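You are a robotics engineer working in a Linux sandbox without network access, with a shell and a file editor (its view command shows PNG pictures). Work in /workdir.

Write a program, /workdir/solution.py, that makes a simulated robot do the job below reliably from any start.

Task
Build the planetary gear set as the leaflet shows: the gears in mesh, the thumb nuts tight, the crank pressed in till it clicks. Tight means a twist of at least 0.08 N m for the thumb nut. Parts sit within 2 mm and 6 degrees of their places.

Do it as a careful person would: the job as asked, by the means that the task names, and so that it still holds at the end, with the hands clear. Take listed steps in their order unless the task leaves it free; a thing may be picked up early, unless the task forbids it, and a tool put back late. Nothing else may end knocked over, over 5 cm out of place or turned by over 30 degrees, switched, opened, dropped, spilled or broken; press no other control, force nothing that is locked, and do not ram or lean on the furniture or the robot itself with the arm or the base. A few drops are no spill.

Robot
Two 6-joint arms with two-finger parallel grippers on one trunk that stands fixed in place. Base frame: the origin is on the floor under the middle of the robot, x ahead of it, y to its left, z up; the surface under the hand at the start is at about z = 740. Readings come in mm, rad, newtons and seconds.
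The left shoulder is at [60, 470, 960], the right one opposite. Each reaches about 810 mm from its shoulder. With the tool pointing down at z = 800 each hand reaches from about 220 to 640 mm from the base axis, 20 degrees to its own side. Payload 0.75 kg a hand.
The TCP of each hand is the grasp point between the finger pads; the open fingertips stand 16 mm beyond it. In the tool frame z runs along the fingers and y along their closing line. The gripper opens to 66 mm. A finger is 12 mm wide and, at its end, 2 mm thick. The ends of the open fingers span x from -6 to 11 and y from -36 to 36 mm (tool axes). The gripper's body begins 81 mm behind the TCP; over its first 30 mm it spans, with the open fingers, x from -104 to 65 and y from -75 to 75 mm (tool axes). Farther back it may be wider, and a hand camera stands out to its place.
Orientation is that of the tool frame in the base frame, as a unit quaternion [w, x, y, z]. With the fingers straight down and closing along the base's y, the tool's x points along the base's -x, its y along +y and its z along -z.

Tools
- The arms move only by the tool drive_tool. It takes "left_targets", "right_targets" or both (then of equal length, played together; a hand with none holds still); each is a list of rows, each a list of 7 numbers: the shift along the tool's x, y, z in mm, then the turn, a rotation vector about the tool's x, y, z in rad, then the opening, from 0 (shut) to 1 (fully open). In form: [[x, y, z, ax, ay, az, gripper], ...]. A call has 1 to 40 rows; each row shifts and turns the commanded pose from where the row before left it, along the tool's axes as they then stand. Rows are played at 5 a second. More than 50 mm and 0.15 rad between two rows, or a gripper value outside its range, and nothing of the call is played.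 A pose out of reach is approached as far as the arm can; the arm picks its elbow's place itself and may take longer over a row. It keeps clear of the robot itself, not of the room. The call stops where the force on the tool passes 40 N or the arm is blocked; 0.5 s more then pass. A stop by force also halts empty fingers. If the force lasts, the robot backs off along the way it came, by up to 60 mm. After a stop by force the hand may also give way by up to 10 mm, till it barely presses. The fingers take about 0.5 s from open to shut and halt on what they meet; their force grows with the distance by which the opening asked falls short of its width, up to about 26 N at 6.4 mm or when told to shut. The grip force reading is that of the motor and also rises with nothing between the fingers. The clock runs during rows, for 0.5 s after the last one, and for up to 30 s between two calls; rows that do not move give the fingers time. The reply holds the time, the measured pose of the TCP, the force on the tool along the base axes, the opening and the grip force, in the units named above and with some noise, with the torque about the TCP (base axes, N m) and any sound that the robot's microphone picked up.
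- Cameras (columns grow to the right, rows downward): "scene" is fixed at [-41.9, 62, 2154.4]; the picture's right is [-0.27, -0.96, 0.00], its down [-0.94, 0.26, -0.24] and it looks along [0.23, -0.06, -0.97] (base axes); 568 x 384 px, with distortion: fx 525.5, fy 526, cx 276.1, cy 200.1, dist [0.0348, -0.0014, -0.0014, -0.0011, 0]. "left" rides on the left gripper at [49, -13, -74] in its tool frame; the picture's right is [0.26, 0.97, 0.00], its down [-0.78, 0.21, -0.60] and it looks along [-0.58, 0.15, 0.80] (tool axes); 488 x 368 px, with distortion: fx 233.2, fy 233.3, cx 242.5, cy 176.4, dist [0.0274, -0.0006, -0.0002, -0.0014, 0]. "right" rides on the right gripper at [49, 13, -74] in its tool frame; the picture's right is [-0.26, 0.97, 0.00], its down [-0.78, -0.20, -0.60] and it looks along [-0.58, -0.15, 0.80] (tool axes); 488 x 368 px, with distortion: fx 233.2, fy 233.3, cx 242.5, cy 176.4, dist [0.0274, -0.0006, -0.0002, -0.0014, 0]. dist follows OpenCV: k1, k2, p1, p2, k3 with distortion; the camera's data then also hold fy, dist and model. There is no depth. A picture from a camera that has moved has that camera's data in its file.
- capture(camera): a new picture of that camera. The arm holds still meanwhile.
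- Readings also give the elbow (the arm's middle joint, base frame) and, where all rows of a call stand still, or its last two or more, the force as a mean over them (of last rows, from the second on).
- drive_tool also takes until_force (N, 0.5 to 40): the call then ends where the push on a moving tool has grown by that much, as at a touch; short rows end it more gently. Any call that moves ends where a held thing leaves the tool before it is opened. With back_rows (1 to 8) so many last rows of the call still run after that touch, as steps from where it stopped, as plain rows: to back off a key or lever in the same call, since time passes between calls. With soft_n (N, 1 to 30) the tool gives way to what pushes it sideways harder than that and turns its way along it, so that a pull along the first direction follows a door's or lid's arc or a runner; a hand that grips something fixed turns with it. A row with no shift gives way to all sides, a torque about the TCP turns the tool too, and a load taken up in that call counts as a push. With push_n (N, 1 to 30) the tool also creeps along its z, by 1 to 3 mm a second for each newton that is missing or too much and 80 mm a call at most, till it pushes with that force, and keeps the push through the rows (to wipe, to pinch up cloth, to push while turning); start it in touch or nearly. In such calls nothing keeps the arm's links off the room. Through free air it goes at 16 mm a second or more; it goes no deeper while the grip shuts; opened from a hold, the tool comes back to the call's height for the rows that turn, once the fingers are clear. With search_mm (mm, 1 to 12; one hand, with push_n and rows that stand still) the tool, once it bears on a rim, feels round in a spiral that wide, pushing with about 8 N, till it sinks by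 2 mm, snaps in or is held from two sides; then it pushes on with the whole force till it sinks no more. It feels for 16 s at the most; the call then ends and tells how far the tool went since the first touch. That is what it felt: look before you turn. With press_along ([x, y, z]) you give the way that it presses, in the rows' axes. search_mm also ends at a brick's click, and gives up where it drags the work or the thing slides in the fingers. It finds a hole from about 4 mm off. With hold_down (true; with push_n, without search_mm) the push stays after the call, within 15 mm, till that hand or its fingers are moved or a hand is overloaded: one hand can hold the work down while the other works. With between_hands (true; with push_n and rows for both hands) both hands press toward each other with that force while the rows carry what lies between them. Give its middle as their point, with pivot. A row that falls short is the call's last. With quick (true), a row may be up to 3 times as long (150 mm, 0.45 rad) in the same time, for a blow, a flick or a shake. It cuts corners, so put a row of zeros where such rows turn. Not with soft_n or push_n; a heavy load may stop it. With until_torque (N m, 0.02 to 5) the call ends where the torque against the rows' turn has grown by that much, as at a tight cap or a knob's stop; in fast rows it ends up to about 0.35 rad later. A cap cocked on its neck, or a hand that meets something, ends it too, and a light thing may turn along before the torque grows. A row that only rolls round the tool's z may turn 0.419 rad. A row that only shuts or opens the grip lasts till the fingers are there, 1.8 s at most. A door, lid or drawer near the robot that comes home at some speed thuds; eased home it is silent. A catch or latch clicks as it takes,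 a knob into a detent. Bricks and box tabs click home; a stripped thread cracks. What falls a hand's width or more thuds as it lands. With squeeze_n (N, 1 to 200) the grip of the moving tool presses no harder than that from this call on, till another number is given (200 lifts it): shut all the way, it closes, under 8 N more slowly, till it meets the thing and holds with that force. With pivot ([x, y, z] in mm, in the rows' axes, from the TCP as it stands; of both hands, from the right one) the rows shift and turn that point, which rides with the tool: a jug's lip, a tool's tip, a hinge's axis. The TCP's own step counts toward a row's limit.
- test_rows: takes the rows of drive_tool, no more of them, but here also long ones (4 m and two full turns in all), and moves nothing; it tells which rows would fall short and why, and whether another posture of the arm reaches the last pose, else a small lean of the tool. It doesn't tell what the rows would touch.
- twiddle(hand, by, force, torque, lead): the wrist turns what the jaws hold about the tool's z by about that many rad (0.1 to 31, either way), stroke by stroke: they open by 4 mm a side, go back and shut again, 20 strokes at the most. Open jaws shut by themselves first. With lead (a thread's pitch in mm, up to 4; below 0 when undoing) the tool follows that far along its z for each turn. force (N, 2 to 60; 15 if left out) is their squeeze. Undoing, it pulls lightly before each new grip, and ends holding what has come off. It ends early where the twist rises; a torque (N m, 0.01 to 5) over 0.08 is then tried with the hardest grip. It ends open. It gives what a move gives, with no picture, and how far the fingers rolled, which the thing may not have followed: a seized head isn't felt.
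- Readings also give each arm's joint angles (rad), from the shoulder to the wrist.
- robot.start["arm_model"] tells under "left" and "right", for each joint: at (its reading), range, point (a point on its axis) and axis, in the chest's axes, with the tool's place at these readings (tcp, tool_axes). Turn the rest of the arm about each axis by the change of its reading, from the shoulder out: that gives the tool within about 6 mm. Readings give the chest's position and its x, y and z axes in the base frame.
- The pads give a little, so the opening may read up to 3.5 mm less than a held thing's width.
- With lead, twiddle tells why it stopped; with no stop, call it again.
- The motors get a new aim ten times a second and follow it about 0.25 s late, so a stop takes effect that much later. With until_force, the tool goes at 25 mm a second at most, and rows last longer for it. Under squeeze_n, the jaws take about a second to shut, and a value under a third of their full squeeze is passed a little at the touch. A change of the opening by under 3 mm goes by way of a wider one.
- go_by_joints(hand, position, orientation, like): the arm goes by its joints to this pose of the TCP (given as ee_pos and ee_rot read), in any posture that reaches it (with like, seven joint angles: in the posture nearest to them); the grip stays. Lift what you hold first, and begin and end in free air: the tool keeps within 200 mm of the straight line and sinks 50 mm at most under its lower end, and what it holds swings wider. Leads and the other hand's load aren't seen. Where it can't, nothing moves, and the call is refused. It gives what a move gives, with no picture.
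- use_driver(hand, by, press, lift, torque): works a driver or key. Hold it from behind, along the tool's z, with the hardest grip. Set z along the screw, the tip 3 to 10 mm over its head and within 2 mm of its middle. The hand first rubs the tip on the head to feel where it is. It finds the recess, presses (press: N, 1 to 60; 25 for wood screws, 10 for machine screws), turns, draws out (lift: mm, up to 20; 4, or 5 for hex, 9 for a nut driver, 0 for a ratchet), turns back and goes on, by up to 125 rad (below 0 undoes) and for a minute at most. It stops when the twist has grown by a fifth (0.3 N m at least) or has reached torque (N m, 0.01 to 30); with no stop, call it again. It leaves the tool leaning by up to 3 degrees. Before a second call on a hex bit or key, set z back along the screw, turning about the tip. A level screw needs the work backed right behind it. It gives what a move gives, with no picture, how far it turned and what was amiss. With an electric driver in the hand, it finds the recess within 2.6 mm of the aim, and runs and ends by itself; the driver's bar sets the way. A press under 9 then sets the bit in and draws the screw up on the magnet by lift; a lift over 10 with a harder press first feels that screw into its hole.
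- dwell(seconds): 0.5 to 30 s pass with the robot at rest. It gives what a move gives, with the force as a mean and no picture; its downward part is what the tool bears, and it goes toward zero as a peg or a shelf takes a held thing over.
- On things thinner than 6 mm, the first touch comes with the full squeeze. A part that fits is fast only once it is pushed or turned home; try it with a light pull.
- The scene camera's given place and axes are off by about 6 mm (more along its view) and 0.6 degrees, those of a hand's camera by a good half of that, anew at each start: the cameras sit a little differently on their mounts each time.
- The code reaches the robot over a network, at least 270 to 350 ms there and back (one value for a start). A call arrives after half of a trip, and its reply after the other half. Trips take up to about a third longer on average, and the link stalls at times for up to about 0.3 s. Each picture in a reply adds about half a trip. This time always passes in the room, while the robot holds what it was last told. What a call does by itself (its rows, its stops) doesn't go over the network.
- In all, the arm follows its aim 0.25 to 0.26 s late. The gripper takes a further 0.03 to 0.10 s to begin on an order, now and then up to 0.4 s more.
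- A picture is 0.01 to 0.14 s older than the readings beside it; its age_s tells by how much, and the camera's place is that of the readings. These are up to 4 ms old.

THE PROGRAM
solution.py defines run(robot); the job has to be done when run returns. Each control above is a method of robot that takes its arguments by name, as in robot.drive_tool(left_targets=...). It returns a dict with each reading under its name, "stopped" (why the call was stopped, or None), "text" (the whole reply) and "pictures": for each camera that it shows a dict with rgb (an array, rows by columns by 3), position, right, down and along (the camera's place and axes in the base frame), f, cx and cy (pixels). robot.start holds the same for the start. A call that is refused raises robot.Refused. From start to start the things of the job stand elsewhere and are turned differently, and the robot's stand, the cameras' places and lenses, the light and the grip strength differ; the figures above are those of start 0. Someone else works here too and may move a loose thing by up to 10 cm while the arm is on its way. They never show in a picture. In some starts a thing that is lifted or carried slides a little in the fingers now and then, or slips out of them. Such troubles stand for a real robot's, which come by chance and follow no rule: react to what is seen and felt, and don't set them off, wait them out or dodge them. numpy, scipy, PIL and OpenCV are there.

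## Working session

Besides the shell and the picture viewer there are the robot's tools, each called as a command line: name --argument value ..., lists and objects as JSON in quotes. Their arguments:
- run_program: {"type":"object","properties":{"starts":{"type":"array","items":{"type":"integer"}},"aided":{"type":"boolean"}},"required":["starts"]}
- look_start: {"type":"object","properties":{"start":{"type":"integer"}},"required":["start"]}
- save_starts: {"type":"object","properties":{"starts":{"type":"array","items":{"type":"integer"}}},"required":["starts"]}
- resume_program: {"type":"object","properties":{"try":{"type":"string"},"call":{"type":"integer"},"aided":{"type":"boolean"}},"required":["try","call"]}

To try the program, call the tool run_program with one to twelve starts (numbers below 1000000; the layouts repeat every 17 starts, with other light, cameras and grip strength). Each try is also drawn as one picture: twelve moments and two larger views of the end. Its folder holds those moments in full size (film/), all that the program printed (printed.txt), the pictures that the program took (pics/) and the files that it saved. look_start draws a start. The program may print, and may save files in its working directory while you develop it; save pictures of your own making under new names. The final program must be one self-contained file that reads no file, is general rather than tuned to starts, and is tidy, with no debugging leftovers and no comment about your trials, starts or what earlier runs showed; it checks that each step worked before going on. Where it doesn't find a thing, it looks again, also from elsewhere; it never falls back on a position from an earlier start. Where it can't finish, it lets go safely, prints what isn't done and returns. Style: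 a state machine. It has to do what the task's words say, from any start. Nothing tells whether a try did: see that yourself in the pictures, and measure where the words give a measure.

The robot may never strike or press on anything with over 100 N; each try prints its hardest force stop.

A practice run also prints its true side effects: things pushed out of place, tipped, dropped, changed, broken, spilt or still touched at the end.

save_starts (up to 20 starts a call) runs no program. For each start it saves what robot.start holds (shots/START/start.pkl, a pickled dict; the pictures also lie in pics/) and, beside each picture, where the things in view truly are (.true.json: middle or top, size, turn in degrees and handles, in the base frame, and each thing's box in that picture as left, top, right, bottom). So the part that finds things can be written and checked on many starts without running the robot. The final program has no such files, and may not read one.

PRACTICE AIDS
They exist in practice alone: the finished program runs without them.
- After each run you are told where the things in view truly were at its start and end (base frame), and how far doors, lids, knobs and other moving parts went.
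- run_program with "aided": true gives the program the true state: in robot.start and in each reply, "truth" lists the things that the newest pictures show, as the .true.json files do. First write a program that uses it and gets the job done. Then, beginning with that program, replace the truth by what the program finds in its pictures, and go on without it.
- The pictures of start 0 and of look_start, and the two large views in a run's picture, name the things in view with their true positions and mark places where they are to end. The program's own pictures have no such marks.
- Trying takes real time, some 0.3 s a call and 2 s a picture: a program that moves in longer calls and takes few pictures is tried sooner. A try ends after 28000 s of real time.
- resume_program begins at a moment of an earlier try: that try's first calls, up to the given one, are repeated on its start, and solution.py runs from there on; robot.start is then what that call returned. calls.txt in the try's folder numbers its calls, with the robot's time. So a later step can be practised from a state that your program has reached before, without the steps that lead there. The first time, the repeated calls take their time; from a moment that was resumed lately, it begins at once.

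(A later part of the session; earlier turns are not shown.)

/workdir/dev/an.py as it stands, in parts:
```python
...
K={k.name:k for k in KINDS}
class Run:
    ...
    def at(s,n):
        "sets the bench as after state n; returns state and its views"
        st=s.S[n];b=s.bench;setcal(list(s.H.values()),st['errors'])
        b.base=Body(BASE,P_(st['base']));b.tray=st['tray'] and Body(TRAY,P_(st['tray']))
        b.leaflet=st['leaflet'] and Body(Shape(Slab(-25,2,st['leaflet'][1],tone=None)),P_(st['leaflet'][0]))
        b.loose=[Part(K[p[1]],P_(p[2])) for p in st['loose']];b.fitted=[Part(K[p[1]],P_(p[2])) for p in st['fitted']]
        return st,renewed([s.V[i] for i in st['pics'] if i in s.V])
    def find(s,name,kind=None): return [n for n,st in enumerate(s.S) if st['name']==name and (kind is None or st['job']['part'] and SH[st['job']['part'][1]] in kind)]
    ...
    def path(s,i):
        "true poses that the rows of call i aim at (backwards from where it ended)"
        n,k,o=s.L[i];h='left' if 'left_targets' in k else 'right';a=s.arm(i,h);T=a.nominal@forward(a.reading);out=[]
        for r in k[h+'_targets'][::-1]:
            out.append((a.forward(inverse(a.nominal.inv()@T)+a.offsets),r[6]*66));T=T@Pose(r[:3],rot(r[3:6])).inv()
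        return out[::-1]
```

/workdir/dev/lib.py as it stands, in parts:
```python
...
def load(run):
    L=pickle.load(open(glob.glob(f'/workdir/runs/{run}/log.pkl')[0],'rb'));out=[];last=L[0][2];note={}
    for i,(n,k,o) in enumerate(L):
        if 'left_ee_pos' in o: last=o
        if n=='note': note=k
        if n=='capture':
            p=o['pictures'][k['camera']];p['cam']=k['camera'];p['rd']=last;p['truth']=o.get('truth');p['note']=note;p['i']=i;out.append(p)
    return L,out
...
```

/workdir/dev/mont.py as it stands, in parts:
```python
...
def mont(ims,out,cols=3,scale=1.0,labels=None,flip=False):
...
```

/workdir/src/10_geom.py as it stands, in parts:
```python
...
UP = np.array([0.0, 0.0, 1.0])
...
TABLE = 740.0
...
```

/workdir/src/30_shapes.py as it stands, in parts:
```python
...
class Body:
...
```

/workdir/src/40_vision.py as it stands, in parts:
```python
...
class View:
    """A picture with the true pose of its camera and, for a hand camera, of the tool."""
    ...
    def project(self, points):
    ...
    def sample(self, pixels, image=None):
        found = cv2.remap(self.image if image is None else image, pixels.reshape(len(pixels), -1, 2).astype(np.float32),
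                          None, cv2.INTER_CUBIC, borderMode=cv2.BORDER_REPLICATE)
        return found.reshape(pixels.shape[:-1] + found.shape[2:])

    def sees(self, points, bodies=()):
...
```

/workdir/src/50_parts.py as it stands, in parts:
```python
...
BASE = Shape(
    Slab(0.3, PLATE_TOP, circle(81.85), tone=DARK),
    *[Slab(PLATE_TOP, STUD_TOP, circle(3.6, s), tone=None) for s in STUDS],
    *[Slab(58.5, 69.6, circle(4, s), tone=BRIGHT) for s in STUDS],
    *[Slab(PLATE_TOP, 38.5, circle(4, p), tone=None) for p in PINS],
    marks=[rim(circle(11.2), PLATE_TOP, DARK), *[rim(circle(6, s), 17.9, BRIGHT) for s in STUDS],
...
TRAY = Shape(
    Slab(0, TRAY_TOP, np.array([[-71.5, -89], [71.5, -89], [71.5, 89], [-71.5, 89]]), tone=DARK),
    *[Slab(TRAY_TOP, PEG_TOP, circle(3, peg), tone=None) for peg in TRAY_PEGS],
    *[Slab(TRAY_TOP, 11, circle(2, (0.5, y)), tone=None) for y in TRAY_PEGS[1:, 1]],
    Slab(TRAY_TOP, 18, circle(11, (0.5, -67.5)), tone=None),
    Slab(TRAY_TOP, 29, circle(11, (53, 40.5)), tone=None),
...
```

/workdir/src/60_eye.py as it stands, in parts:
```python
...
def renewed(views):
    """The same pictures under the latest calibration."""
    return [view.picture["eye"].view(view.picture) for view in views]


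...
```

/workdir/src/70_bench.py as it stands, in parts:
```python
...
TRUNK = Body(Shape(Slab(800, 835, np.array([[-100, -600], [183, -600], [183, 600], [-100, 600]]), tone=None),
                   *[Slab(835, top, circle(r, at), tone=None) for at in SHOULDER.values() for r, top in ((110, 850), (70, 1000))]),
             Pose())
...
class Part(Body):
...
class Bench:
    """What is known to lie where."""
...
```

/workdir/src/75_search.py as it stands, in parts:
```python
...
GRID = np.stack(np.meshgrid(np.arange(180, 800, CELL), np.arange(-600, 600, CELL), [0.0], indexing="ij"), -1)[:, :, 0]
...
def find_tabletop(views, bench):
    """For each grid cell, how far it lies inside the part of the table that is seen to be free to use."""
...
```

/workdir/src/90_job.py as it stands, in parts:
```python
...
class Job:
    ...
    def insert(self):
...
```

```bash
cd /workdir && cat src/40_vision.py; cat dev/sim.py
```

```text
# ---------------------------------------------------------------- seeing

# One finger by sections: z, x from and to, y from and to (y counts from the half gap).
FINGER = np.array([[15.6, -1.9, 7.9, 0, 2], [-14, -13.5, 13.9, 2.9, 15.2], [-30, -20.5, 17.5, 4.5, 21],
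                   [-45, -29, 26, 6, 25], [-78, -27, 27, 5, 26]])
KNUCKLE = np.array([[-33, -17, 19, 3.5, 22], [-45, -30, 30, 6, 38], [-78, -30, 30, 5, 38]])
FINGER_FACES = [np.unique(ConvexHull([(x, y, s[0]) for s in sections for x in s[1:3] for y in s[3:]]).equations.round(4), axis=0)
                for sections in (FINGER[:4], KNUCKLE)]
BLOAT = 0.3  # px by which blur and glare make a thing look wider or narrower
SWELL = 0.25  # mm by which its size may differ from its shape's


def camera_pose(picture):
    axes = np.array([picture["right"], picture["down"], picture["along"]], float).T
    return Pose(picture["position"], Rotation.from_matrix(axes).as_matrix())


class View:
    """A picture with the true pose of its camera and, for a hand camera, of the tool."""

    def __init__(self, picture, camera, tool=None, gap=0.0):
        self.picture, self.camera, self.tool, self.gap = picture, camera, tool, gap
        self.image = picture["rgb"].astype(np.float32)
        self.focal = np.array([picture["f"], picture.get("fy", picture["f"])])
        self.centre = np.array([picture["cx"], picture["cy"]])
        self.lens = np.array(picture.get("dist", np.zeros(5)), float)

    def project(self, points):
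        local = (np.asarray(points, float) - self.camera.p) @ self.camera.R
        x, y = np.moveaxis(np.clip(local[..., :2] / np.maximum(local[..., 2:], 1), -3, 3), -1, 0)
        k1, k2, p1, p2, k3 = self.lens
        r = x * x + y * y
        gain = 1 + r * (k1 + r * (k2 + r * k3))
        return np.stack([x * gain + 2 * p1 * x * y + p2 * (r + 2 * x * x),
                         y * gain + p1 * (r + 2 * y * y) + 2 * p2 * x * y], -1) * self.focal + self.centre

    def ray(self, pixel):
        flat = ((np.array(pixel, float) - self.centre) / self.focal).reshape(-1, 1, 2)
        flat = cv2.undistortPoints(flat, np.eye(3), self.lens).reshape(np.shape(pixel))
        return flat @ self.camera.R[:, :2].T + self.camera.R[:, 2]

    def on_level(self, pixel, z):
        ray = self.ray(pixel)
        return self.camera.p + ray * (z - self.camera.p[2]) / np.minimum(ray[..., 2:], -1e-3)

    def sample(self, pixels, image=None):
        found = cv2.remap(self.image if image is None else image, pixels.reshape(len(pixels), -1, 2).astype(np.float32),
                          None, cv2.INTER_CUBIC, borderMode=cv2.BORDER_REPLICATE)
        return found.reshape(pixels.shape[:-1] + found.shape[2:])

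    def sees(self, points, bodies=()):
        pixels = self.project(points)
        seen = ((pixels > 2) & (pixels < np.array(self.image.shape[1::-1]) - 3)).all(1)
        if self.tool is not None:
            local = self.tool.inv()
            for mirror, faces in product(([1, 1, 1], [1, -1, 1]), FINGER_FACES):
                start, end = ((local(p) * mirror - [0, self.gap / 2, 0]) @ faces[:, :3].T + faces[:, 3] - 0.7
                              for p in (points, self.camera.p))
                cross = start / (start - end + 1e-9)
                seen &= np.where(end < start, cross, 0).max(1, initial=0) > np.where(end < start, 1, cross).min(1, initial=1)
        for body in bodies:
            seen[seen] = ~body.hides(points[seen], self.camera.p)
        return seen

    def outline(self, body, others):
        """The visible edge rows of a body, their pixels and their outward directions in the picture."""
        rows = body.edges(self.camera.p)
        rows = rows[self.sees(rows[:, :3], [body, *others])]
        pixels = self.project(rows[:, :3])
        across = unit(self.project(rows[:, :3] + 0.1 * rows[:, 3:6]) - pixels)[:, ::-1] * [1, -1]
        across[((self.project(rows[:, :3] + 0.1 * rows[:, 6:9]) - pixels) * across).sum(1) < 0] *= -1
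        return rows, pixels, across

    def find_edges(self, pixels, across, tones, window):
        """How far the nearest strong edge lies from each pixel, and how sure that is."""
        steps = np.arange(-window - 1, window + 1.01, 0.5)
        along = across[:, ::-1] * [1, -1]
        colours = self.sample(pixels[:, None, None] + steps[:, None, None] * across[:, None, None]
                              + np.array([[-1], [0], [1]]) * along[:, None, None]).mean(2)
        fall = colours[:, :-2] - colours[:, 2:]
        fall = np.where(tones[:, None] == 0, norm(fall) / 1.73, np.maximum(fall.mean(2) * tones[:, None], 0))
        peaks = fall[:, 1:-1] * (fall[:, 1:-1] >= fall[:, 2:]) * (fall[:, 1:-1] > fall[:, :-2])
        best = (peaks * np.exp(-0.5 * (steps[2:-2] / (0.7 * window)) ** 2)).argmax(1) + 1
        a, b, c = (fall[np.arange(len(fall)), best + k] for k in (-1, 0, 1))
        found = peaks.max(1) > 0
        offsets = steps[best + 1] + found * 0.25 * (a - c) / np.minimum(a - 2 * b + c, -1e-6)
        return offsets, found * np.clip((b - 2) / 8, 0, 1)

    @cached_property
    def colours(self):
        """Hue in degrees, saturation and value, with the table as white."""
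        pixels = self.image[::4, ::4].reshape(-1, 3)
        white = np.median(pixels[pixels.min(1) >= 0.75 * np.percentile(pixels.min(1), 97)], 0)
        return cv2.cvtColor(cv2.GaussianBlur(self.image, (0, 0), 0.7) / np.maximum(white, 1), cv2.COLOR_RGB2HSV)

    def slopes(self, blur):
        """The picture's gradient, levelled off so that all clear edges count alike."""
        smooth = cv2.GaussianBlur(self.image, (0, 0), blur)
        slope = np.stack([cv2.Sobel(smooth, -1, 1, 0), cv2.Sobel(smooth, -1, 0, 1)], -1) / 8
        slope = np.take_along_axis(slope, norm(slope).argmax(2)[..., None, None], 2)[:, :, 0]
        return slope / (norm(slope)[..., None] + 4 / blur)


def visible_share(view, body, others):
    """How much of a body's outline shows in a view."""
    points = body.edges(view.camera.p)[::4, :3]
    points = points[~body.hides(points, view.camera.p)]
    return view.sees(points, others).mean() if len(points) else 0.0


def firmness(shift, turn, axes=np.eye(3)):
    """Information matrix for a pose known within `shift` mm and `turn` degrees along the given axes."""
    spread = np.r_[np.broadcast_to(shift, 3), np.broadcast_to(turn, 3) * DEG]
    frame = np.kron(np.eye(2), axes)
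    return frame @ np.diag(spread ** -2.0) @ frame.T


class Fit:
    """Draws a body onto its edges in a view. The prior holds it to `anchor`, turning about `pivot`."""

    def __init__(self, view, body, prior, others=(), windows=(5, 3, 2, 1.5), anchor=None, pivot=None):
        body = Body(body.shape, body.pose)
        pivot = Pose(body.shape.middle if pivot is None else pivot)
        anchor = (anchor or body.pose) @ pivot
        self.quality, self.support, self.information = 0.0, 0.0, np.zeros((6, 6))
        for window in windows:
            rows, pixels, across = view.outline(body, others)
            if len(rows) < 10:
                self.quality = 0.0
                break
            offsets, weights = view.find_edges(pixels, across, rows[:, 9], window)
            weights = weights * rows[:, 10]
            here = body.pose @ pivot
            pull = np.stack([((view.project(rows[:, :3] + step) - pixels) * across).sum(1) * 100
                             for step in np.eye(3) / 100], 1)
            swell = ((rows[:, :3] - body.middle) * pull).sum(1) / body.shape.size
            J = np.c_[pull, np.cross(rows[:, :3] - here.p, pull), np.full(len(rows), BLOAT), SWELL * swell]
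            trust = min(1, 40 / max(weights.sum(), 1)) / (0.13 * window) ** 2
            strain, step = np.r_[prior @ difference(anchor, here), 0, 0], np.zeros(8)
            for _ in range(6):
                weighted = J.T * (trust * weights / (1 + ((offsets - J @ step) / (0.25 * window)) ** 2))
                gain = weighted @ J + np.diag([0] * 6 + [1, 1])
                step = np.linalg.solve(gain + np.pad(prior, (0, 2)), weighted @ offsets + strain)
            self.information = gain[:6, :6] - gain[:6, 6:] @ np.linalg.solve(gain[6:, 6:], gain[6:, :6])
            body.pose = body.pose.turned(rot(step[3:6]), here.p).moved(step[:3])
            self.support = weights[np.abs(offsets - J @ step) < 0.7].sum()
            self.quality = self.support / rows[:, 10].sum()
        self.pose = body.pose


def search(view, shape, poses, span, others=(), level=True, keep=3):
    """The best few of the poses, each shifted by up to `span` mm to where its outline matches the picture."""
    scale = view.focal[0] / norm(poses[0](shape.middle) - view.camera.p)
    stride = 2 if shape.size * scale > 30 else 1
    reach = int(min(span * scale, 90) / stride + 1) * stride
    slopes = np.pad(view.slopes(0.5 + 0.6 * stride), ((reach, reach), (reach, reach), (0, 0)))
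    found = []
    for pose in poses:
        rows, pixels, across = view.outline(Body(shape, pose), others)
        if len(rows) < 10:
            continue
        chosen = np.linspace(0, len(rows) - 1, min(len(rows), 150)).astype(int)
        score = 0
        for (x, y), normal, (tone, weight) in zip(pixels[chosen].round().astype(int),
                                                  across[chosen].astype(np.float32), rows[chosen, 9:]):
            match = slopes[y:y + 2 * reach + 1:stride, x:x + 2 * reach + 1:stride] @ normal
            score = score + weight * (-tone * match if tone else np.abs(match))
        middle = pose(shape.middle)
        pixel = view.project(middle) + stride * np.array(np.unravel_index(score.argmax(), score.shape))[::-1] - reach
        if level:
            there = view.on_level(pixel, middle[2])
        else:
            there = view.camera.p + unit(view.ray(pixel)) * norm(middle - view.camera.p)
        found.append((score.max() / (rows[chosen, 10].sum() + 5), pose.moved(there - middle)))
    return [pose for _, pose in sorted(found, key=lambda item: -item[0])[:keep]]
"Dry run of the job with a kinematic robot, stored survey pictures and perfect later perception. args: layouts"
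import sys; sys.path.insert(0,'dev')
import lib
from an import *
class Sim:
    class Refused(Exception): pass
    def __init__(s,start): s.start=start;s.t=0;s.pics=0
    def reply(s,h,T,rolling=False):
        q=inverse(Pose(T.p-SHOULDER[h],T.R));a=s.arms[h];q=q-a.lead(q+a.offsets,a.way);T=Pose(SHOULDER[h])@forward(q);j=q*SIGNS[h]
        tq=-.35*T.R[:,2]*(s.state=='screw' and s.job.nut_height<60 and a.opening==0 and rolling)
        return {h+'_joint angles':[j[0],j[1],0,*j[2:]],h+'_ee_pos':T.p,h+'_ee_rot':to_quaternion(T.R),h+'_finger_gap':s.gap(h),'stopped':None,'text':'snap'*(s.state=='press'),'time':s.t,h+'_ft_force':[0,0,0],h+'_ft_torque':tq}
    def gap(s,h):
        a=s.arms[h];j=s.job
        return max(a.opening,7 if s.state=='slide_base' else j.plan.width-1 if j.plan and (j.hand.load or s.state in('grasp','screw')) else 0)
    def drive_tool(s,**k):
        h='left' if 'left_targets' in k else 'right';rows=np.array(k[h+'_targets']);s.t+=.8+.2*len(rows)
        assert norm(rows[:,:3]).max()<=50 and (norm(rows[:,3:6])<=np.where(norm(rows[:,[0,1,3,4]])==0,.419,.15)).all()
        return s.reply(h,s.arms[h].aim,rows[-1,5]>.002)
    def go_by_joints(s,hand,position,orientation): s.t+=1.5;return s.reply(hand,Pose(position,from_quaternion(orientation)))
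def source(s):
    c=[d[5:] for d in sorted(glob.glob('runs/0*')) if int(d.split('start')[1])%17==s and int(d[5:8])>=9 and int(d[5:8]) not in RESUMED and os.path.exists(d+'/log.pkl')];return c[-1] if c else None
RESUMED=(12,13,14,15,16,21,23)
def prepare(run):
    f=f'/tmp/stock{run}.pkl';L,H,b,V=restore(run);r=Sim(L[0][2]);j=Job(r);r.arms={h.side:h.arm for h in j.hands};r.job=j
    E={h.side:h.eye for h in j.hands};V=[E[v.picture['cam']].view(dict(v.picture,eye=E[v.picture['cam']])) for v in V[:32]];b=j.bench
    if not os.path.exists(f):
        n=12 if run<'010' else len(states(L)[0]['pics'])
        j.views=V[:n];rest=V[n:];b.base=find_base(j.views);look=Hand.look;Hand.look=lambda s,*a:renewed([rest.pop(0)])[0];j.calibrate();j.take_stock();Hand.look=look
        pickle.dump((b.base.pose,b.tray and b.tray.pose,b.leaflet,[(p.kind.name,p.pose) for p in b.loose],j.tabletop,j.calibration.errors),open(f,'wb'))
    base,tray,b.leaflet,loose,j.tabletop,err=pickle.load(open(f,'rb'));b.tray=tray and Body(TRAY,tray);b.base=Body(BASE,base);b.loose=[Part(K[n],p) for n,p in loose];setcal(j.hands,err)
    return j,r,renewed(V)
def fake(j,r,V):
    def look(e): r.pics+=1;return e.view(dict(V[0].picture,eye=e,reading=e.arm.reading,gap=e.arm.gap))
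    Eye.look=look;lib.locate=lambda view,bench,kind,poses,span,without=None:(1,Part(kind,without.pose));Job.see_load=Job.see_base=lambda *a:True;Calibration.add_base=lambda *a:True
    Job.match_on_site=lambda s,*a:(1,s.part.pose);lib.find_parts=lambda *a,**k:0;lib.find_tray=lambda *a:None
def play(j,r,st,until=0):
    out=[];t0=time.time();b0=j.bench.base.pose.p.copy();cpu=Counter()
    try:
      while st and (len(j.todo)>until or not until):
        n=r.state=st.__name__;t1=time.time();st=j.enter(st);cpu[n]+=time.time()-t1
        if n=='grasp': out.append('%s:%s%d'%(SH[j.part.kind.name][:2],j.hand.side[0],lean_of(j.hand.arm.pose)/DEG+.5)+('' if j.plan.cost<4 else '(%.0f)'%j.plan.cost)+('>' if j.resting_places else ''))
        elif n=='slide_base': out.append('slide%s'%(j.bench.base.pose.p-b0)[:2].round())
        elif n=='screw':
            c=min(j.bench.room((j.tool_on_nut()@Pose(R=rot_z(a)))(GRIPPER_POINTS),None,40) for a in TURNS)
            if c<30: out.append('sweep%.0f'%c)
        elif n in('set_aside','give_up','search_table','examine'): out.append(n.upper())
    except Exception: import traceback;print(traceback.format_exc()[-600:])
    return ' '.join(map(str,[n,len(j.bench.fitted),'t',round(r.t),'cpu',round(time.time()-t0),[(k,round(v)) for k,v in cpu.most_common(2)],*out]))
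def cont(run,n):
    R=Run(run);j=R.job(n);r=Sim(R.L[0][2]);j.robot=r;r.arms={h.side:h.arm for h in j.hands};r.job=j;j.hand=j.hands[0]
    for h in j.hands: h.arm.robot=r;h.arm.take(R.L[[i for s in R.S[:n+1] for i in s['calls']][-1]][2]);h.arm.guess_aim()
    return j,r,list(R.V.values())[:1]
if __name__=='__main__':
  J=[(s,*prepare(s if '_' in s else source(int(s)))) for s in sys.argv[1:] if '_' in s or source(int(s))]
  for s,j,r,V in J: fake(j,r,V);print(s,{SH[k.name]:j.bench.missing(k) for k in KINDS if j.bench.missing(k)} or '',play(j,r,j.make_room),flush=True)
```

```bash
cd /workdir && cat > dev/t_top.py <<'E'
"caches the survey views and bench after take_stock for each run -> /tmp/top/RUN.pkl"
import sys; sys.path.insert(0,'dev')
from an import *
os.makedirs('/tmp/top',exist_ok=True)
for d in sorted(glob.glob('runs/0*'))[int(sys.argv[1])::2]:
    run=d[5:]
    if int(run[:3]) not in (17,18,19,20,22,24) or not os.path.exists(d+'/log.pkl') or os.path.exists(f'/tmp/top/{run}.pkl'): continue
    try:
        R=Run(run);n=R.find('take_stock')[0];st,_=R.at(n)
        V=renewed([R.V[i] for s in R.S[:n+1] for i in s['pics'] if i in R.V]);b=R.bench
        tt=[x['tabletop'] for x in R.S if x['tabletop'] is not None][0]
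        sc=R.L[0][2]['pictures']
        pickle.dump(dict(views=[({k:v.picture[k] for k in('rgb','f','fy','cx','cy','dist')},v.camera,v.tool,v.gap) for v in V],base=b.base.pose,tray=b.tray and b.tray.pose,leaflet=b.leaflet,loose=[(p.kind.name,p.pose) for p in b.loose],tabletop=tt,start=sc),open(f'/tmp/top/{run}.pkl','wb'))
    except Exception as e: print(run,repr(e))
E
export OMP_NUM_THREADS=1; (python dev/t_top.py 0 & python dev/t_top.py 1; wait); ls /tmp/top | wc -l
```

```text
48
```

```bash
cd /workdir && cat > dev/tops.py <<'E'
import sys; sys.path.insert(0,'dev')
from an import *
def get(f):
    d=pickle.load(open(f,'rb'));b=Bench();b.base=Body(BASE,d['base']);b.tray=d['tray'] and Body(TRAY,d['tray']);b.leaflet=d['leaflet'];b.loose=[Part(K[n],p) for n,p in d['loose']]
    return [View(*v) for v in d['views']],b,d
FILES=sorted(glob.glob('/tmp/top/*.pkl'),key=lambda f:(int(f.split('start')[1][:-4])%17,f))
def name(f): s=int(f.split('start')[1][:-4]);return '%d L%d'%(s,s%17)
def colour_top(V,G=GRID):
    pts=G+TABLE*UP;c=np.array([v.sample(v.project(pts)) for v in V]);u=np.array([~v.sees(pts.reshape(-1,3),[TRUNK]).reshape(G.shape[:2]) for v in V])
    return np.clip(np.ma.median(np.ma.array(c,mask=np.stack([u]*3,-1)),0).filled(0),0,255).astype('u1')[...,::-1]
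def draw(im,tt,col=(0,0,255)):
    im=np.ascontiguousarray(im);cs,_=cv2.findContours((tt>0).astype('u1'),cv2.RETR_LIST,cv2.CHAIN_APPROX_NONE);return cv2.drawContours(im,cs,-1,col,1)
if __name__=='__main__':
    ims=[];lab=[]
    for f in FILES:
        V,b,d=get(f);g=f.replace('.pkl','.png')
        if not os.path.exists(g): cv2.imwrite(g,colour_top(V))
        ims.append(draw(cv2.imread(g),find_tabletop(V,b) if sys.argv[1:] else d['tabletop']));lab.append(name(f))
    mont(ims,'/tmp/m.png',6,1,lab,True)
E
export OMP_NUM_THREADS=1; time python dev/tops.py
```

```text
real	2m18.502s
user	2m3.051s
sys	0m1.468s
```

View /tmp/m.png

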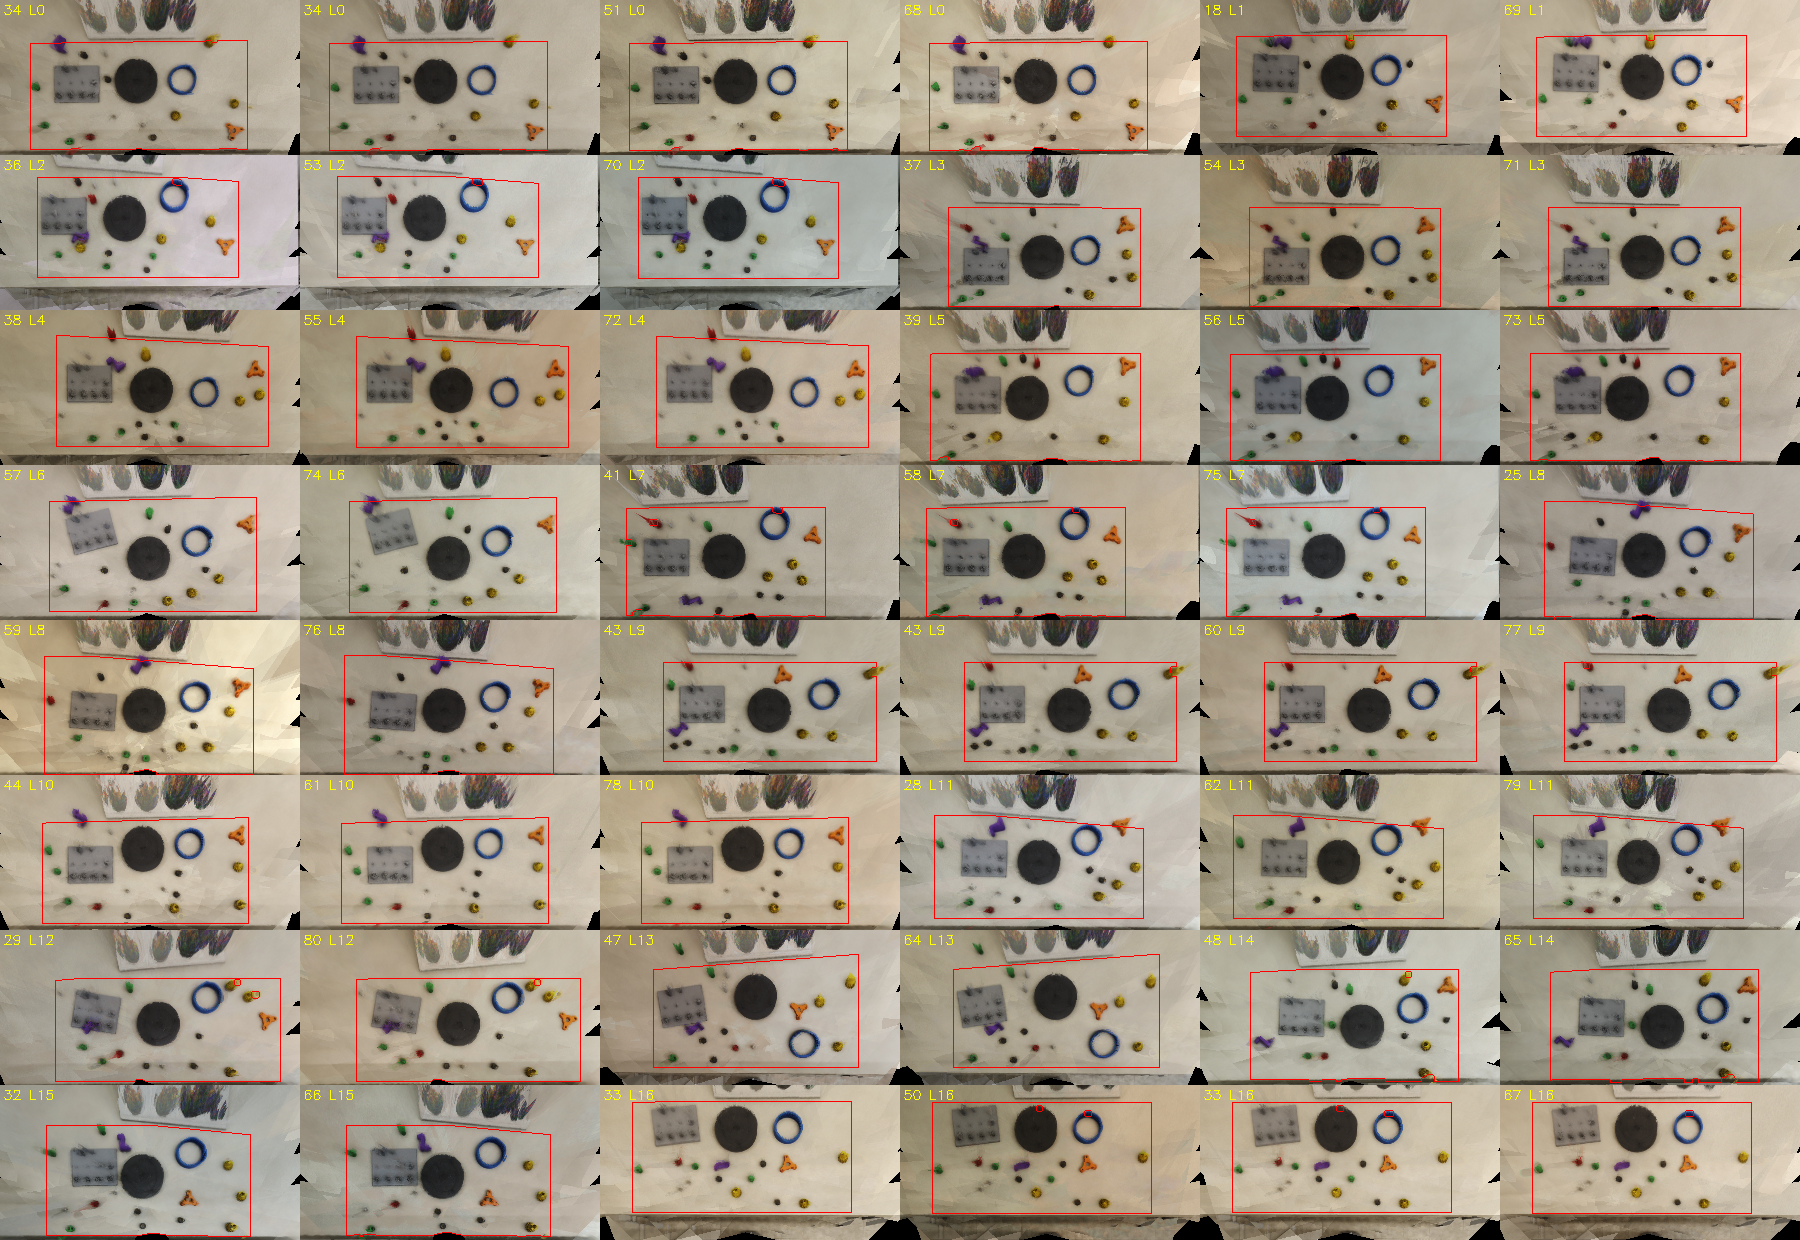

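```bash
cd /workdir && cat src/60_eye.py; sed -n 1,110p src/20_arm.py
```

```text
# ---------------------------------------------------------------- hand cameras and their calibration

def finger_edges(gap):
    lines = [((-1.88, 0, 15.62), (-16.44, 4.01, -25), (-1, -1, 0)), ((-1.88, 0, 15.62), (7.88, 0, 15.62), (0, -1, 1)),
             ((7.88, 2, 15.62), (13.86, 14.92, -14), (1, 0, 1))]
    return Shape(marks=[straight(*(np.array(line) + [[0, gap / 2, 0]] * np.array([[1], [1], [0]])) * [1, side, 1], DARK)
                        for line in lines for side in (1, -1)])


class Eye:
    """The camera on one hand."""

    def __init__(self, arm):
        self.arm = arm
        self.stated = self.mount = arm.pose.inv() @ camera_pose(arm.robot.start["pictures"][arm.side])

    def tool(self, picture):
        return self.arm.forward(picture["reading"] + self.arm.offsets)

    def view(self, picture):
        tool = self.tool(picture)
        return View(picture, tool @ self.mount, tool, picture["gap"])

    def look(self):
        arm = self.arm
        picture = arm.robot.capture(camera=arm.side)["pictures"][arm.side]
        return self.view(dict(picture, eye=self, reading=arm.reading, gap=arm.gap))


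def renewed(views):
    """The same pictures under the latest calibration."""
    return [view.picture["eye"].view(view.picture) for view in views]


class Calibration:
    """Finds joint offsets and the mounts of arms and cameras from things on the table and from the fingers."""

    SPREAD = np.r_[np.array([0.8, 0.5, 0.6, 2, 1.8, 2.5]) * DEG, 3, 3, 3, np.full(3, 0.3 * DEG), 5, 2, 2, np.full(2, 0.25 * DEG)]

    def __init__(self, eyes):
        self.eyes = eyes
        self.errors = np.zeros(2 * len(self.SPREAD))
        self.stands = np.zeros((0, 3))
        self.sightings = []

    def stand(self, index):
        x, y, yaw = self.stands[index]
        return Pose([x, y, TABLE], rot_z(yaw))

    def new_stand(self, pose):
        """Registers a thing that stands still on the table."""
        self.stands = np.vstack([self.stands, [pose.p[0], pose.p[1], heading(pose.R[:, 0])]])
        return len(self.stands) - 1

    def record(self, view, fit, pivot, stand, doubt=0):
        spread = np.linalg.inv(fit.information + firmness(50, 30)) + np.linalg.inv(firmness(0.15, 0.08)) + doubt
        self.sightings.append((view.picture, view.camera.inv() @ fit.pose @ Pose(pivot), Pose(pivot),
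                               np.linalg.cholesky(np.linalg.inv(spread)).T, stand))

    def add_base(self, view, stand):
        """Uses a picture if the base is found in it."""
        first = all(sighting[-1] != stand for sighting in self.sightings)
        seen = sum(s[0]["eye"] is view.picture["eye"] and s[-1] is not None for s in self.sightings)
        turns = range(0, 120, 6) if first else (-6, -3, 0, 3, 6) if seen < 3 else (0,)
        guesses = search(view, BASE, [self.stand(stand) @ Pose(R=rot_z(a * DEG)) for a in turns], 50 if seen < 3 else 20)
        fits = [Fit(view, Body(BASE, pose), firmness(15, 5), windows=(12, 8, 5, 3, 2, 1.5)) for pose in guesses]
        fit = max(fits, key=lambda f: f.support, default=None)
        if fit is None or fit.quality < 0.6 or fit.support < 100:
            return False
        if first:
            self.stands[stand, 2] = heading(fit.pose.R[:, 0])
        self.record(view, fit, BASE.middle, stand)
        tips = Fit(View(view.picture, view.camera), Body(finger_edges(view.gap), view.tool), firmness(3, 0.4),
                   windows=(25, 15, 8, 4, 2, 1.5) if seen < 2 else (6, 3, 2, 1.5), pivot=np.zeros(3))
        if tips.quality > 0.75:
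            self.record(view, tips, np.zeros(3), None)
        self.solve()
        return True

    def add_landmark(self, body, views):
        """Uses the direction, and nothing else, in which a small upright thing shows in the views."""
        prior = firmness(3, (0.1, 0.1, 3))
        fits = [(view, Fit(view, body, prior, windows=(4, 2, 1.5))) for view in views]
        fits = [(view, fit) for view, fit in fits if fit.quality > 0.55]
        if len(fits) > 1:
            stand = self.new_stand(body.pose)
            for view, fit in fits:
                ray = np.r_[unit(body.middle - view.camera.p), 0, 0, 0]
                fit.information += firmness(50, 0.1)
                self.record(view, fit, body.shape.middle, stand, 100 * np.outer(ray, ray) + np.diag([0, 0, 0, 1, 1, 1]))

    def misfit(self, values):
        self.errors, self.stands = values[:len(self.errors)].copy(), values[len(self.errors):].reshape(-1, 3).copy()
        for eye, own in zip(self.eyes, self.errors.reshape(2, -1) * self.SPREAD):
            eye.arm.offsets, eye.mount = own[:6], eye.stated.turned(rot(own[9:12]), eye.stated.p).moved(own[6:9])
            eye.arm.shoulder = eye.arm.nominal @ Pose(own[12:15], rot([*own[15:], 0]))
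        seen, expected = [], []
        tools = {id(picture): picture for picture, *_ in self.sightings}
        tools = {key: picture["eye"].tool(picture) for key, picture in tools.items()}
        for picture, in_camera, pivot, _, stand in self.sightings:
            seen.append(tools[id(picture)] @ picture["eye"].mount @ in_camera)
            expected.append((tools[id(picture)] if stand is None else self.stand(stand)) @ pivot)
        misses = np.c_[[a.p - b.p for a, b in zip(seen, expected)], rot_log([a.R @ b.R.T for a, b in zip(seen, expected)])]
        misses = np.einsum("nij,nj->ni", [sighting[3] for sighting in self.sightings], misses)
        return np.r_[self.errors, (misses / (1 + norm(misses)[:, None] ** 2 / 25) ** 0.25).ravel(), self.stands.ravel() * 1e-6]

    def solve(self):
        start = np.r_[self.errors, self.stands.ravel()]
        self.misfit(least_squares(self.misfit, start, method="lm", ftol=1e-3, x_scale="jac").x)


# ---------------------------------------------------------------- arm

SIGNS = {"left": np.array([-1, 1, 1, -1, 1, -1]), "right": np.ones(6)}
STIFFNESS = np.array([43, 265, 227, 78, 37, 10.4]) * 1000  # N mm per rad
LOWEST = np.array([-2.0, -1.7, 0.2, -1.5, 0.35, -2.85])
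HIGHEST = np.array([2.0, 1.2, 3.0, 1.5, 2.1, 2.85])
FULL_GAP = 66.0
REACH = 592.0
STILL, SINKING = np.zeros(6), np.eye(6)[1]


class Interrupted(Exception):
    """A move ended before its last row."""


def from_quaternion(q):
    return Rotation.from_quat([q[1], q[2], q[3], q[0]]).as_matrix()


def to_quaternion(R):
    return np.roll(Rotation.from_matrix(R).as_quat(), 1).tolist()


def difference(a, b):
    """Shift and turn that lead from pose b to pose a."""
    return np.r_[a.p - b.p, rot_log(a.R @ b.R.T)]


def jacobian(q):
    here = forward(q)
    return np.array([difference(forward(q + step), here) for step in np.eye(6) * 1e-5]).T * 1e5


class Arm:
    """One arm, driven in true poses: it allows for joint offsets, sag and friction."""

    def __init__(self, robot, side):
        self.robot, self.side = robot, side
        self.nominal = self.shoulder = Pose(SHOULDER[side])
        self.offsets = np.zeros(6)
        self.trim = np.zeros((2, 6))
        self.way = STILL
        self.opening = FULL_GAP
        self.clicked = False
        self.balks = []  # joint angles at which the arm would go no farther
        self.take(robot.start)
        self.guess_aim()

    def take(self, reply):
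        side = self.side
        q = np.array(reply[side + "_joint angles"])[[0, 1, 3, 4, 5, 6]] * SIGNS[side]
        told = Pose(reply[side + "_ee_pos"] - SHOULDER[side], from_quaternion(reply[side + "_ee_rot"]))
        weight = 0.0007 / np.array([0.07, 0.07, 0.07, 0.001, 0.001, 0.001])
        J = jacobian(q) * weight[:, None]
        self.reading = q + np.linalg.solve(J.T @ J + np.eye(6), J.T @ (difference(told, forward(q)) * weight))
        self.gap = reply[side + "_finger_gap"]
        self.clicked |= "snap" in reply.get("text", "")
        self.reply = reply

    @property
    def q(self):
        return self.reading + self.offsets

    @property
    def pose(self):
        return self.forward(self.q)

    def forward(self, q):
        return self.shoulder @ forward(q)

    def inverse(self, pose):
        return inverse(self.shoulder.inv() @ pose)

    def wrist(self, pose):
        return pose.p - HAND * pose.R[:, 2] - self.shoulder.p

    def strain(self, pose, reach=REACH):
        """How awkward a tool pose is; infinite where it cannot be taken."""
        span = norm(self.wrist(pose))
        if span > reach:
            return np.inf
        q = self.inverse(pose)
        if (q < LOWEST).any() or (q > HIGHEST).any():
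            return np.inf
        balks = sum(np.abs(q - balk).max() < 0.3 for balk in self.balks)
        return max(0, span - 570) / 20 + 0.15 * q[5] ** 2 + 0.5 * q[3] ** 2 + 2 * max(0, 0.7 - q[4]) + 4 * balks

    def within_reach(self, pose):
        """The pose, drawn in and set more upright as far as that is needed to take it."""
        for _ in range(12):
            wrist = self.wrist(pose)
            spare = math.sqrt((REACH - 0.1) ** 2 - min(wrist[2], 500) ** 2) - norm(wrist[:2])
            nearer = pose.moved(polar(min(spare, 0), heading(wrist)))
            q = self.inverse(nearer)
            if (q == np.clip(q, LOWEST, HIGHEST))[:5].all():
                break
            pose = pose.turned(rot(0.15 * np.cross(UP, pose.R[:, 2])), pose.p)
        return self.forward(np.clip(q, LOWEST, HIGHEST))

    def lead(self, q, way):
        """How far the aim has to be ahead of joints that move the given way (0: at rest)."""
        out = UPPER * math.sin(q[1] + CROOK) + FORE * math.sin(q[1] + q[2])
        sag = np.array([0, 0.0465 * out, 6.5, 0, 0, 0]) / 1000
        friction = np.array([4.5, 0.0285 * out, 9.3, 3.6, 2.7, 3.3]) / 1000
        return way * friction - sag + (1 + way) / 2 * self.trim[0] + (1 - way) / 2 * self.trim[1]

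    @property
    def efforts(self):
```

```bash
cd /workdir && cat src/70_bench.py; cat dev/rec.py dev/harness.py; ls shots 2>/dev/null | tr '\n' ' '
```

```text
# ---------------------------------------------------------------- the bench

def box_points(low, high, spacing):
    """Points on the faces of a box."""
    axes = [np.linspace(a, b, int((b - a) / spacing) + 2) for a, b in zip(low, high)]
    points = np.stack(np.meshgrid(*axes), -1).reshape(-1, len(low))
    return points[((points == low) | (points == high)).any(1)]


def finger_points():
    rings, z = [], FINGER[0, 0]
    while z > FINGER[-1, 0]:
        x0, x1, y0, y1 = (np.interp(-z, -FINGER[:, 0], FINGER[:, k]) for k in range(1, 5))
        spacing = 3 + 0.04 * (FINGER[0, 0] - z)
        rings += [[x, y, z] for x, y in box_points((x0, y0), (x1, y1), spacing)]
        z -= spacing
    return np.array(rings)


FINGER_POINTS = finger_points()
GRIPPER_POINTS = np.vstack([box_points((-104, -75, -111), (65, 75, -81), 13), box_points((25, -38, -81), (65, 38, -68), 13),
                            box_points((-25, -75, -81), (25, 75, -75), 13), box_points((-70, -45, -240), (70, 45, -130), 30)])
PAD, FINGERTIP = np.array([3.0, 0.0, 13.0]), np.array([3.0, 0.0, 15.6])
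TRUNK = Body(Shape(Slab(800, 835, np.array([[-100, -600], [183, -600], [183, 600], [-100, 600]]), tone=None),
                   *[Slab(835, top, circle(r, at), tone=None) for at in SHOULDER.values() for r, top in ((110, 850), (70, 1000))]),
             Pose())


def fingers(gap):
    one = FINGER_POINTS + [0, gap / 2, 0]
    return np.vstack([one, one * [1, -1, 1]])


class Part(Body):
    def __init__(self, kind, pose):
        super().__init__(kind.shape, pose)
        self.kind = kind


class Assembly:
    """The base and the parts on it as one shape."""

    middle, size = BASE.middle, BASE.size

    def __init__(self, bench):
        self.parts = [Part(part.kind, bench.base.pose.inv() @ part.pose) for part in bench.fitted]
        unsteady = CRANK if any(part.kind is PLANET for part in self.parts) else RING
        self.guides = [Body(part.kind.guide, part.pose) for part in self.parts if part.kind is not unsteady]

    def hides(self, points, eye):
        return np.any([member.hides(points, eye) for member in [BASE, *self.parts]], 0)

    def edges(self, eye):
        return np.vstack([member.edges(eye) for member in [BASE, *self.guides]])


class Bench:
    """What is known to lie where."""

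    def __init__(self):
        self.base = self.tray = self.leaflet = None
        self.loose, self.fitted, self.phantoms = [], [], []

    def bodies(self, without=None):
        everything = [TRUNK, self.base, self.tray, self.leaflet, *self.loose, *self.fitted]
        return [body for body in everything if body is not None and body is not without]

    def missing(self, kind):
        return sum(step.kind is kind for step in STEPS) - sum(part.kind is kind for part in self.loose + self.fitted)

    def put_base(self, pose):
        change, self.base.pose = pose @ self.base.pose.inv(), pose
        for part in self.fitted:
            part.pose = change @ part.pose

    def under(self, spot, kind):
        """The point on which a part would stand at a spot."""
        height = 0.0
        if self.tray is not None:
            local = self.tray.pose.inv()(spot)[:2]
            if kind is BEARING and norm(TRAY_PEGS[:, :2] - local).min() < 15:
                height = PEG_TOP
            elif TRAY.slabs[0].flat_distance(local) < 0:
                height = TRAY_TOP
        return np.array([spot[0], spot[1], TABLE + height])

    def lying_on(self, part):
        """A loose part of another kind that would be lifted along with this one, or None."""
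        lifted = np.vstack([part.pose(part.shape.skin) + z * UP for z in (6, 12, 18)])
        return next((other for other in self.loose if other.kind is not part.kind and other.distance(lifted).min() < 0), None)

    def room(self, points, without=None, enough=12.0):
        """The least distance between points and anything on the bench, up to `enough`."""
        least = min(enough, points[:, 2].min() - TABLE + 2)
        for body in self.bodies(without):
            near = norm(points - body.middle) < body.shape.size + least
            if near.any():
                least = min(least, body.distance(points[near]).min())
        return least

    def clearance(self, tool, gap, without=None):
        return min(self.room(tool(fingers(gap)), without), self.room(tool(GRIPPER_POINTS), without, 18) - 6)


class Hand:
    """An arm with its camera and its load, moving clear of what is on the bench."""

    def __init__(self, robot, side, bench):
        self.arm, self.side, self.bench = Arm(robot, side), side, bench
        self.eye = Eye(self.arm)
        self.sign = np.sign(SHOULDER[side][1])
        self.load = self.hold = None
        self.other = None
        self.parked = False

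    def clearance(self, tool, gap):
        least = self.bench.clearance(tool, gap)
        return min(least, self.bench.room((tool @ self.hold)(self.load.shape.skin))) if self.load else least

    def route(self, goal, gap):
        """Joint angles that lead up, across at the lowest clear height, and down to the goal."""
        arm, start = self.arm, self.arm.pose
        for height in np.arange(min(start.p[2], goal.p[2]), 1060, 15):
            ends = [arm.within_reach(pose.moved(UP * max(0, height - pose.p[2]))) for pose in (start, goal)]
            first, last = (arm.inverse(pose) for pose in ends)
            fine = [arm.forward(q) for q in np.linspace(first, last, 9)]
            change = np.array([difference(a, b) for a, b in zip(fine, fine[1:])])
            count = int(8 * max(norm(change[:, :3]).max() / 44, norm(change[:, 3:]).max() / 0.135)) + 1
            across = [arm.forward(q) for q in np.linspace(first, last, 3 * count + 1)]
            across = [arm.within_reach(pose.moved(UP * (z - pose.p[2])))
                      for pose, z in zip(across, np.linspace(ends[0].p[2], ends[1].p[2], len(across)))]
            if all(self.clearance(pose, max(gap, arm.gap)) > 11 for pose in across):
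                break
        up = arm.line(start, ends[0], 110) if ends[0].p[2] > start.p[2] + 1 else []
        down = arm.line(ends[1], goal, 110) if ends[1].p[2] > goal.p[2] + 1 else []
        return up + up[-1:], [arm.inverse(pose) for pose in across[3::3]] + [last] * bool(down) + down

    def travel(self, goal, gap=None):
        """Goes to a pose through free air, with the other arm out of the way."""
        self.other.park()
        self.parked = False
        self.go(goal, gap)

    def go(self, goal, gap=None):
        gap = self.arm.opening if gap is None else gap
        up, onward = self.route(goal, gap)
        self.arm.follow(up + onward, gap, gentle=True, keep=len(up) + 2 * bool(up))
        if not self.arm.aim_known:
            self.arm.synchronise()

    def park(self):
        if not self.parked:
            self.go(Pose([270, self.sign * 500, 980], tool_axes(0)))
            self.arm.synchronise()
            self.parked = True

    def viewpoint(self, point, distance, yaw=0.0, lean=0.0, side=0.0):
        """A tool pose whose camera sees a point just short of the fingertips; yaw counts from straight out."""
        out = heading(point - SHOULDER[self.side])
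        R = rot(polar(side * DEG, out)) @ tool_axes(out + yaw * DEG, lean * DEG)
        return self.arm.within_reach(Pose(point - R @ [49 - 0.41 * distance, 0, 0.91 * distance - 74], R))

    def vantages(self, body):
        """Clear tool poses that show a body from the side, the best first."""
        def worth(tool):
            view = View(self.arm.robot.start["pictures"][self.side], tool @ self.eye.mount, tool, FULL_GAP)
            return visible_share(view, body, self.bench.bodies(body)) * norm(unit(view.camera.p - body.middle)[:2])

        tools = [self.viewpoint(body.middle, 175, yaw, lean) for yaw in range(-120, 121, 40) for lean in (8, 22)]
        return sorted((tool for tool in tools if self.clearance(tool, FULL_GAP) > 10), key=worth, reverse=True)

    def look(self, tool=None, gap=FULL_GAP):
        if tool is not None:
            self.travel(tool, gap)
        return self.eye.look()


import pickle, time, traceback
class Rec:
    def __init__(s, robot):
        s._r = robot; s.start = robot.start; s.Refused = robot.Refused; s.log = [('start', {}, robot.start)]
    def __getattr__(s, name):
        def f(**k):
            t0 = time.time(); o = getattr(s._r, name)(**k); o['wall'] = (t0, time.time()); s.log.append((name, k, o)); return o
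        return f
    def note(s, tag, **k): s.log.append(('note', dict(tag=tag, **k), {}))
    def save(s): pickle.dump(s.log, open('log.pkl', 'wb'))


def _plain(x):
    if isinstance(x,Pose): return ('pose',x.p.copy(),x.R.copy())
    if isinstance(x,Part): return ('part',x.kind.name,_plain(x.pose))
    if isinstance(x,Fit): return ('fit',_plain(x.pose),x.quality,x.support)
    if isinstance(x,Hand): return x.side
    if isinstance(x,Kind): return x.name
    if isinstance(x,(list,tuple)): return [_plain(y) for y in x]
    if isinstance(x,(int,float,str,bool,np.generic,type(None))) or isinstance(x,np.ndarray) and x.size<200: return x
_ev=[]
def _spy(f,name):
    def g(*a,**k):
        o=f(*a,**k);_ev.append((name,_plain(o)));return o
    return g
_Fit=Fit.__init__
def _fit(s,view,body,*a,**k):
    _Fit(s,view,body,*a,**k)
    if isinstance(body.shape,Assembly): _ev.append(('base',_plain(s)))
    elif len(a)==5 or 'pivot' in k: _ev.append(('load',_plain(s)))
Fit.__init__=_fit;locate=_spy(locate,'locate');Arm.rock=_spy(Arm.rock,'rock')
for _n in 'lower','stroke','match_on_site','height': setattr(Job,_n,_spy(getattr(Job,_n),_n))
class DevJob(Job):
    def enter(s,state):
        t0=time.process_time();s.robot.note('enter',state=state.__name__);del _ev[:];step=_plain(s.todo[:1])
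        if max(h.arm.reply.get('time',0) for h in s.hands)>LIMIT[0] or time.time()-s.t0>LIMIT[1]: print('TIME UP');return
        try: return Job.enter(s,state)
        finally:
            b=s.bench;d={k:_plain(v) for k,v in vars(s).items() if k not in('views','todo','resting_places')}
            s.robot.note('state',state=state.__name__,cpu=time.process_time()-t0,job=d,step=step,relay=bool(s.resting_places),loose=_plain(b.loose),fitted=_plain(b.fitted),ev=_ev[-200:],
                base=b.base and _plain(b.base.pose),tray=b.tray and _plain(b.tray.pose),leaflet=b.leaflet and (_plain(b.leaflet.pose),b.leaflet.shape.slabs[0].loops[0]),errors=s.calibration.errors.copy(),hold=s.hand and _plain(s.hand.hold),
                tabletop=s.tabletop if state.__name__=='take_stock' else None)
LIMIT=[2400,6000]
def run(robot):
    r=Rec(robot);prepare(r)
    try:
        j=DevJob(r);j.t0=time.time();tweak(j,robot);j.run();after(j)
    except Exception as e: r.note("crash",text=traceback.format_exc());print("CRASH",repr(e)[:80])
    finally: r.save()
def tweak(j,robot): pass
def prepare(r): pass
def after(j): pass
0 1 10 11 12 13 14 15 16 2 3 4 5 6 7 8 9 
```

save_starts --starts '[104]'

```text
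shots/104: start.pkl, pics/000_scene.true.json, pics/000_right.true.json, pics/000_left.true.json
```

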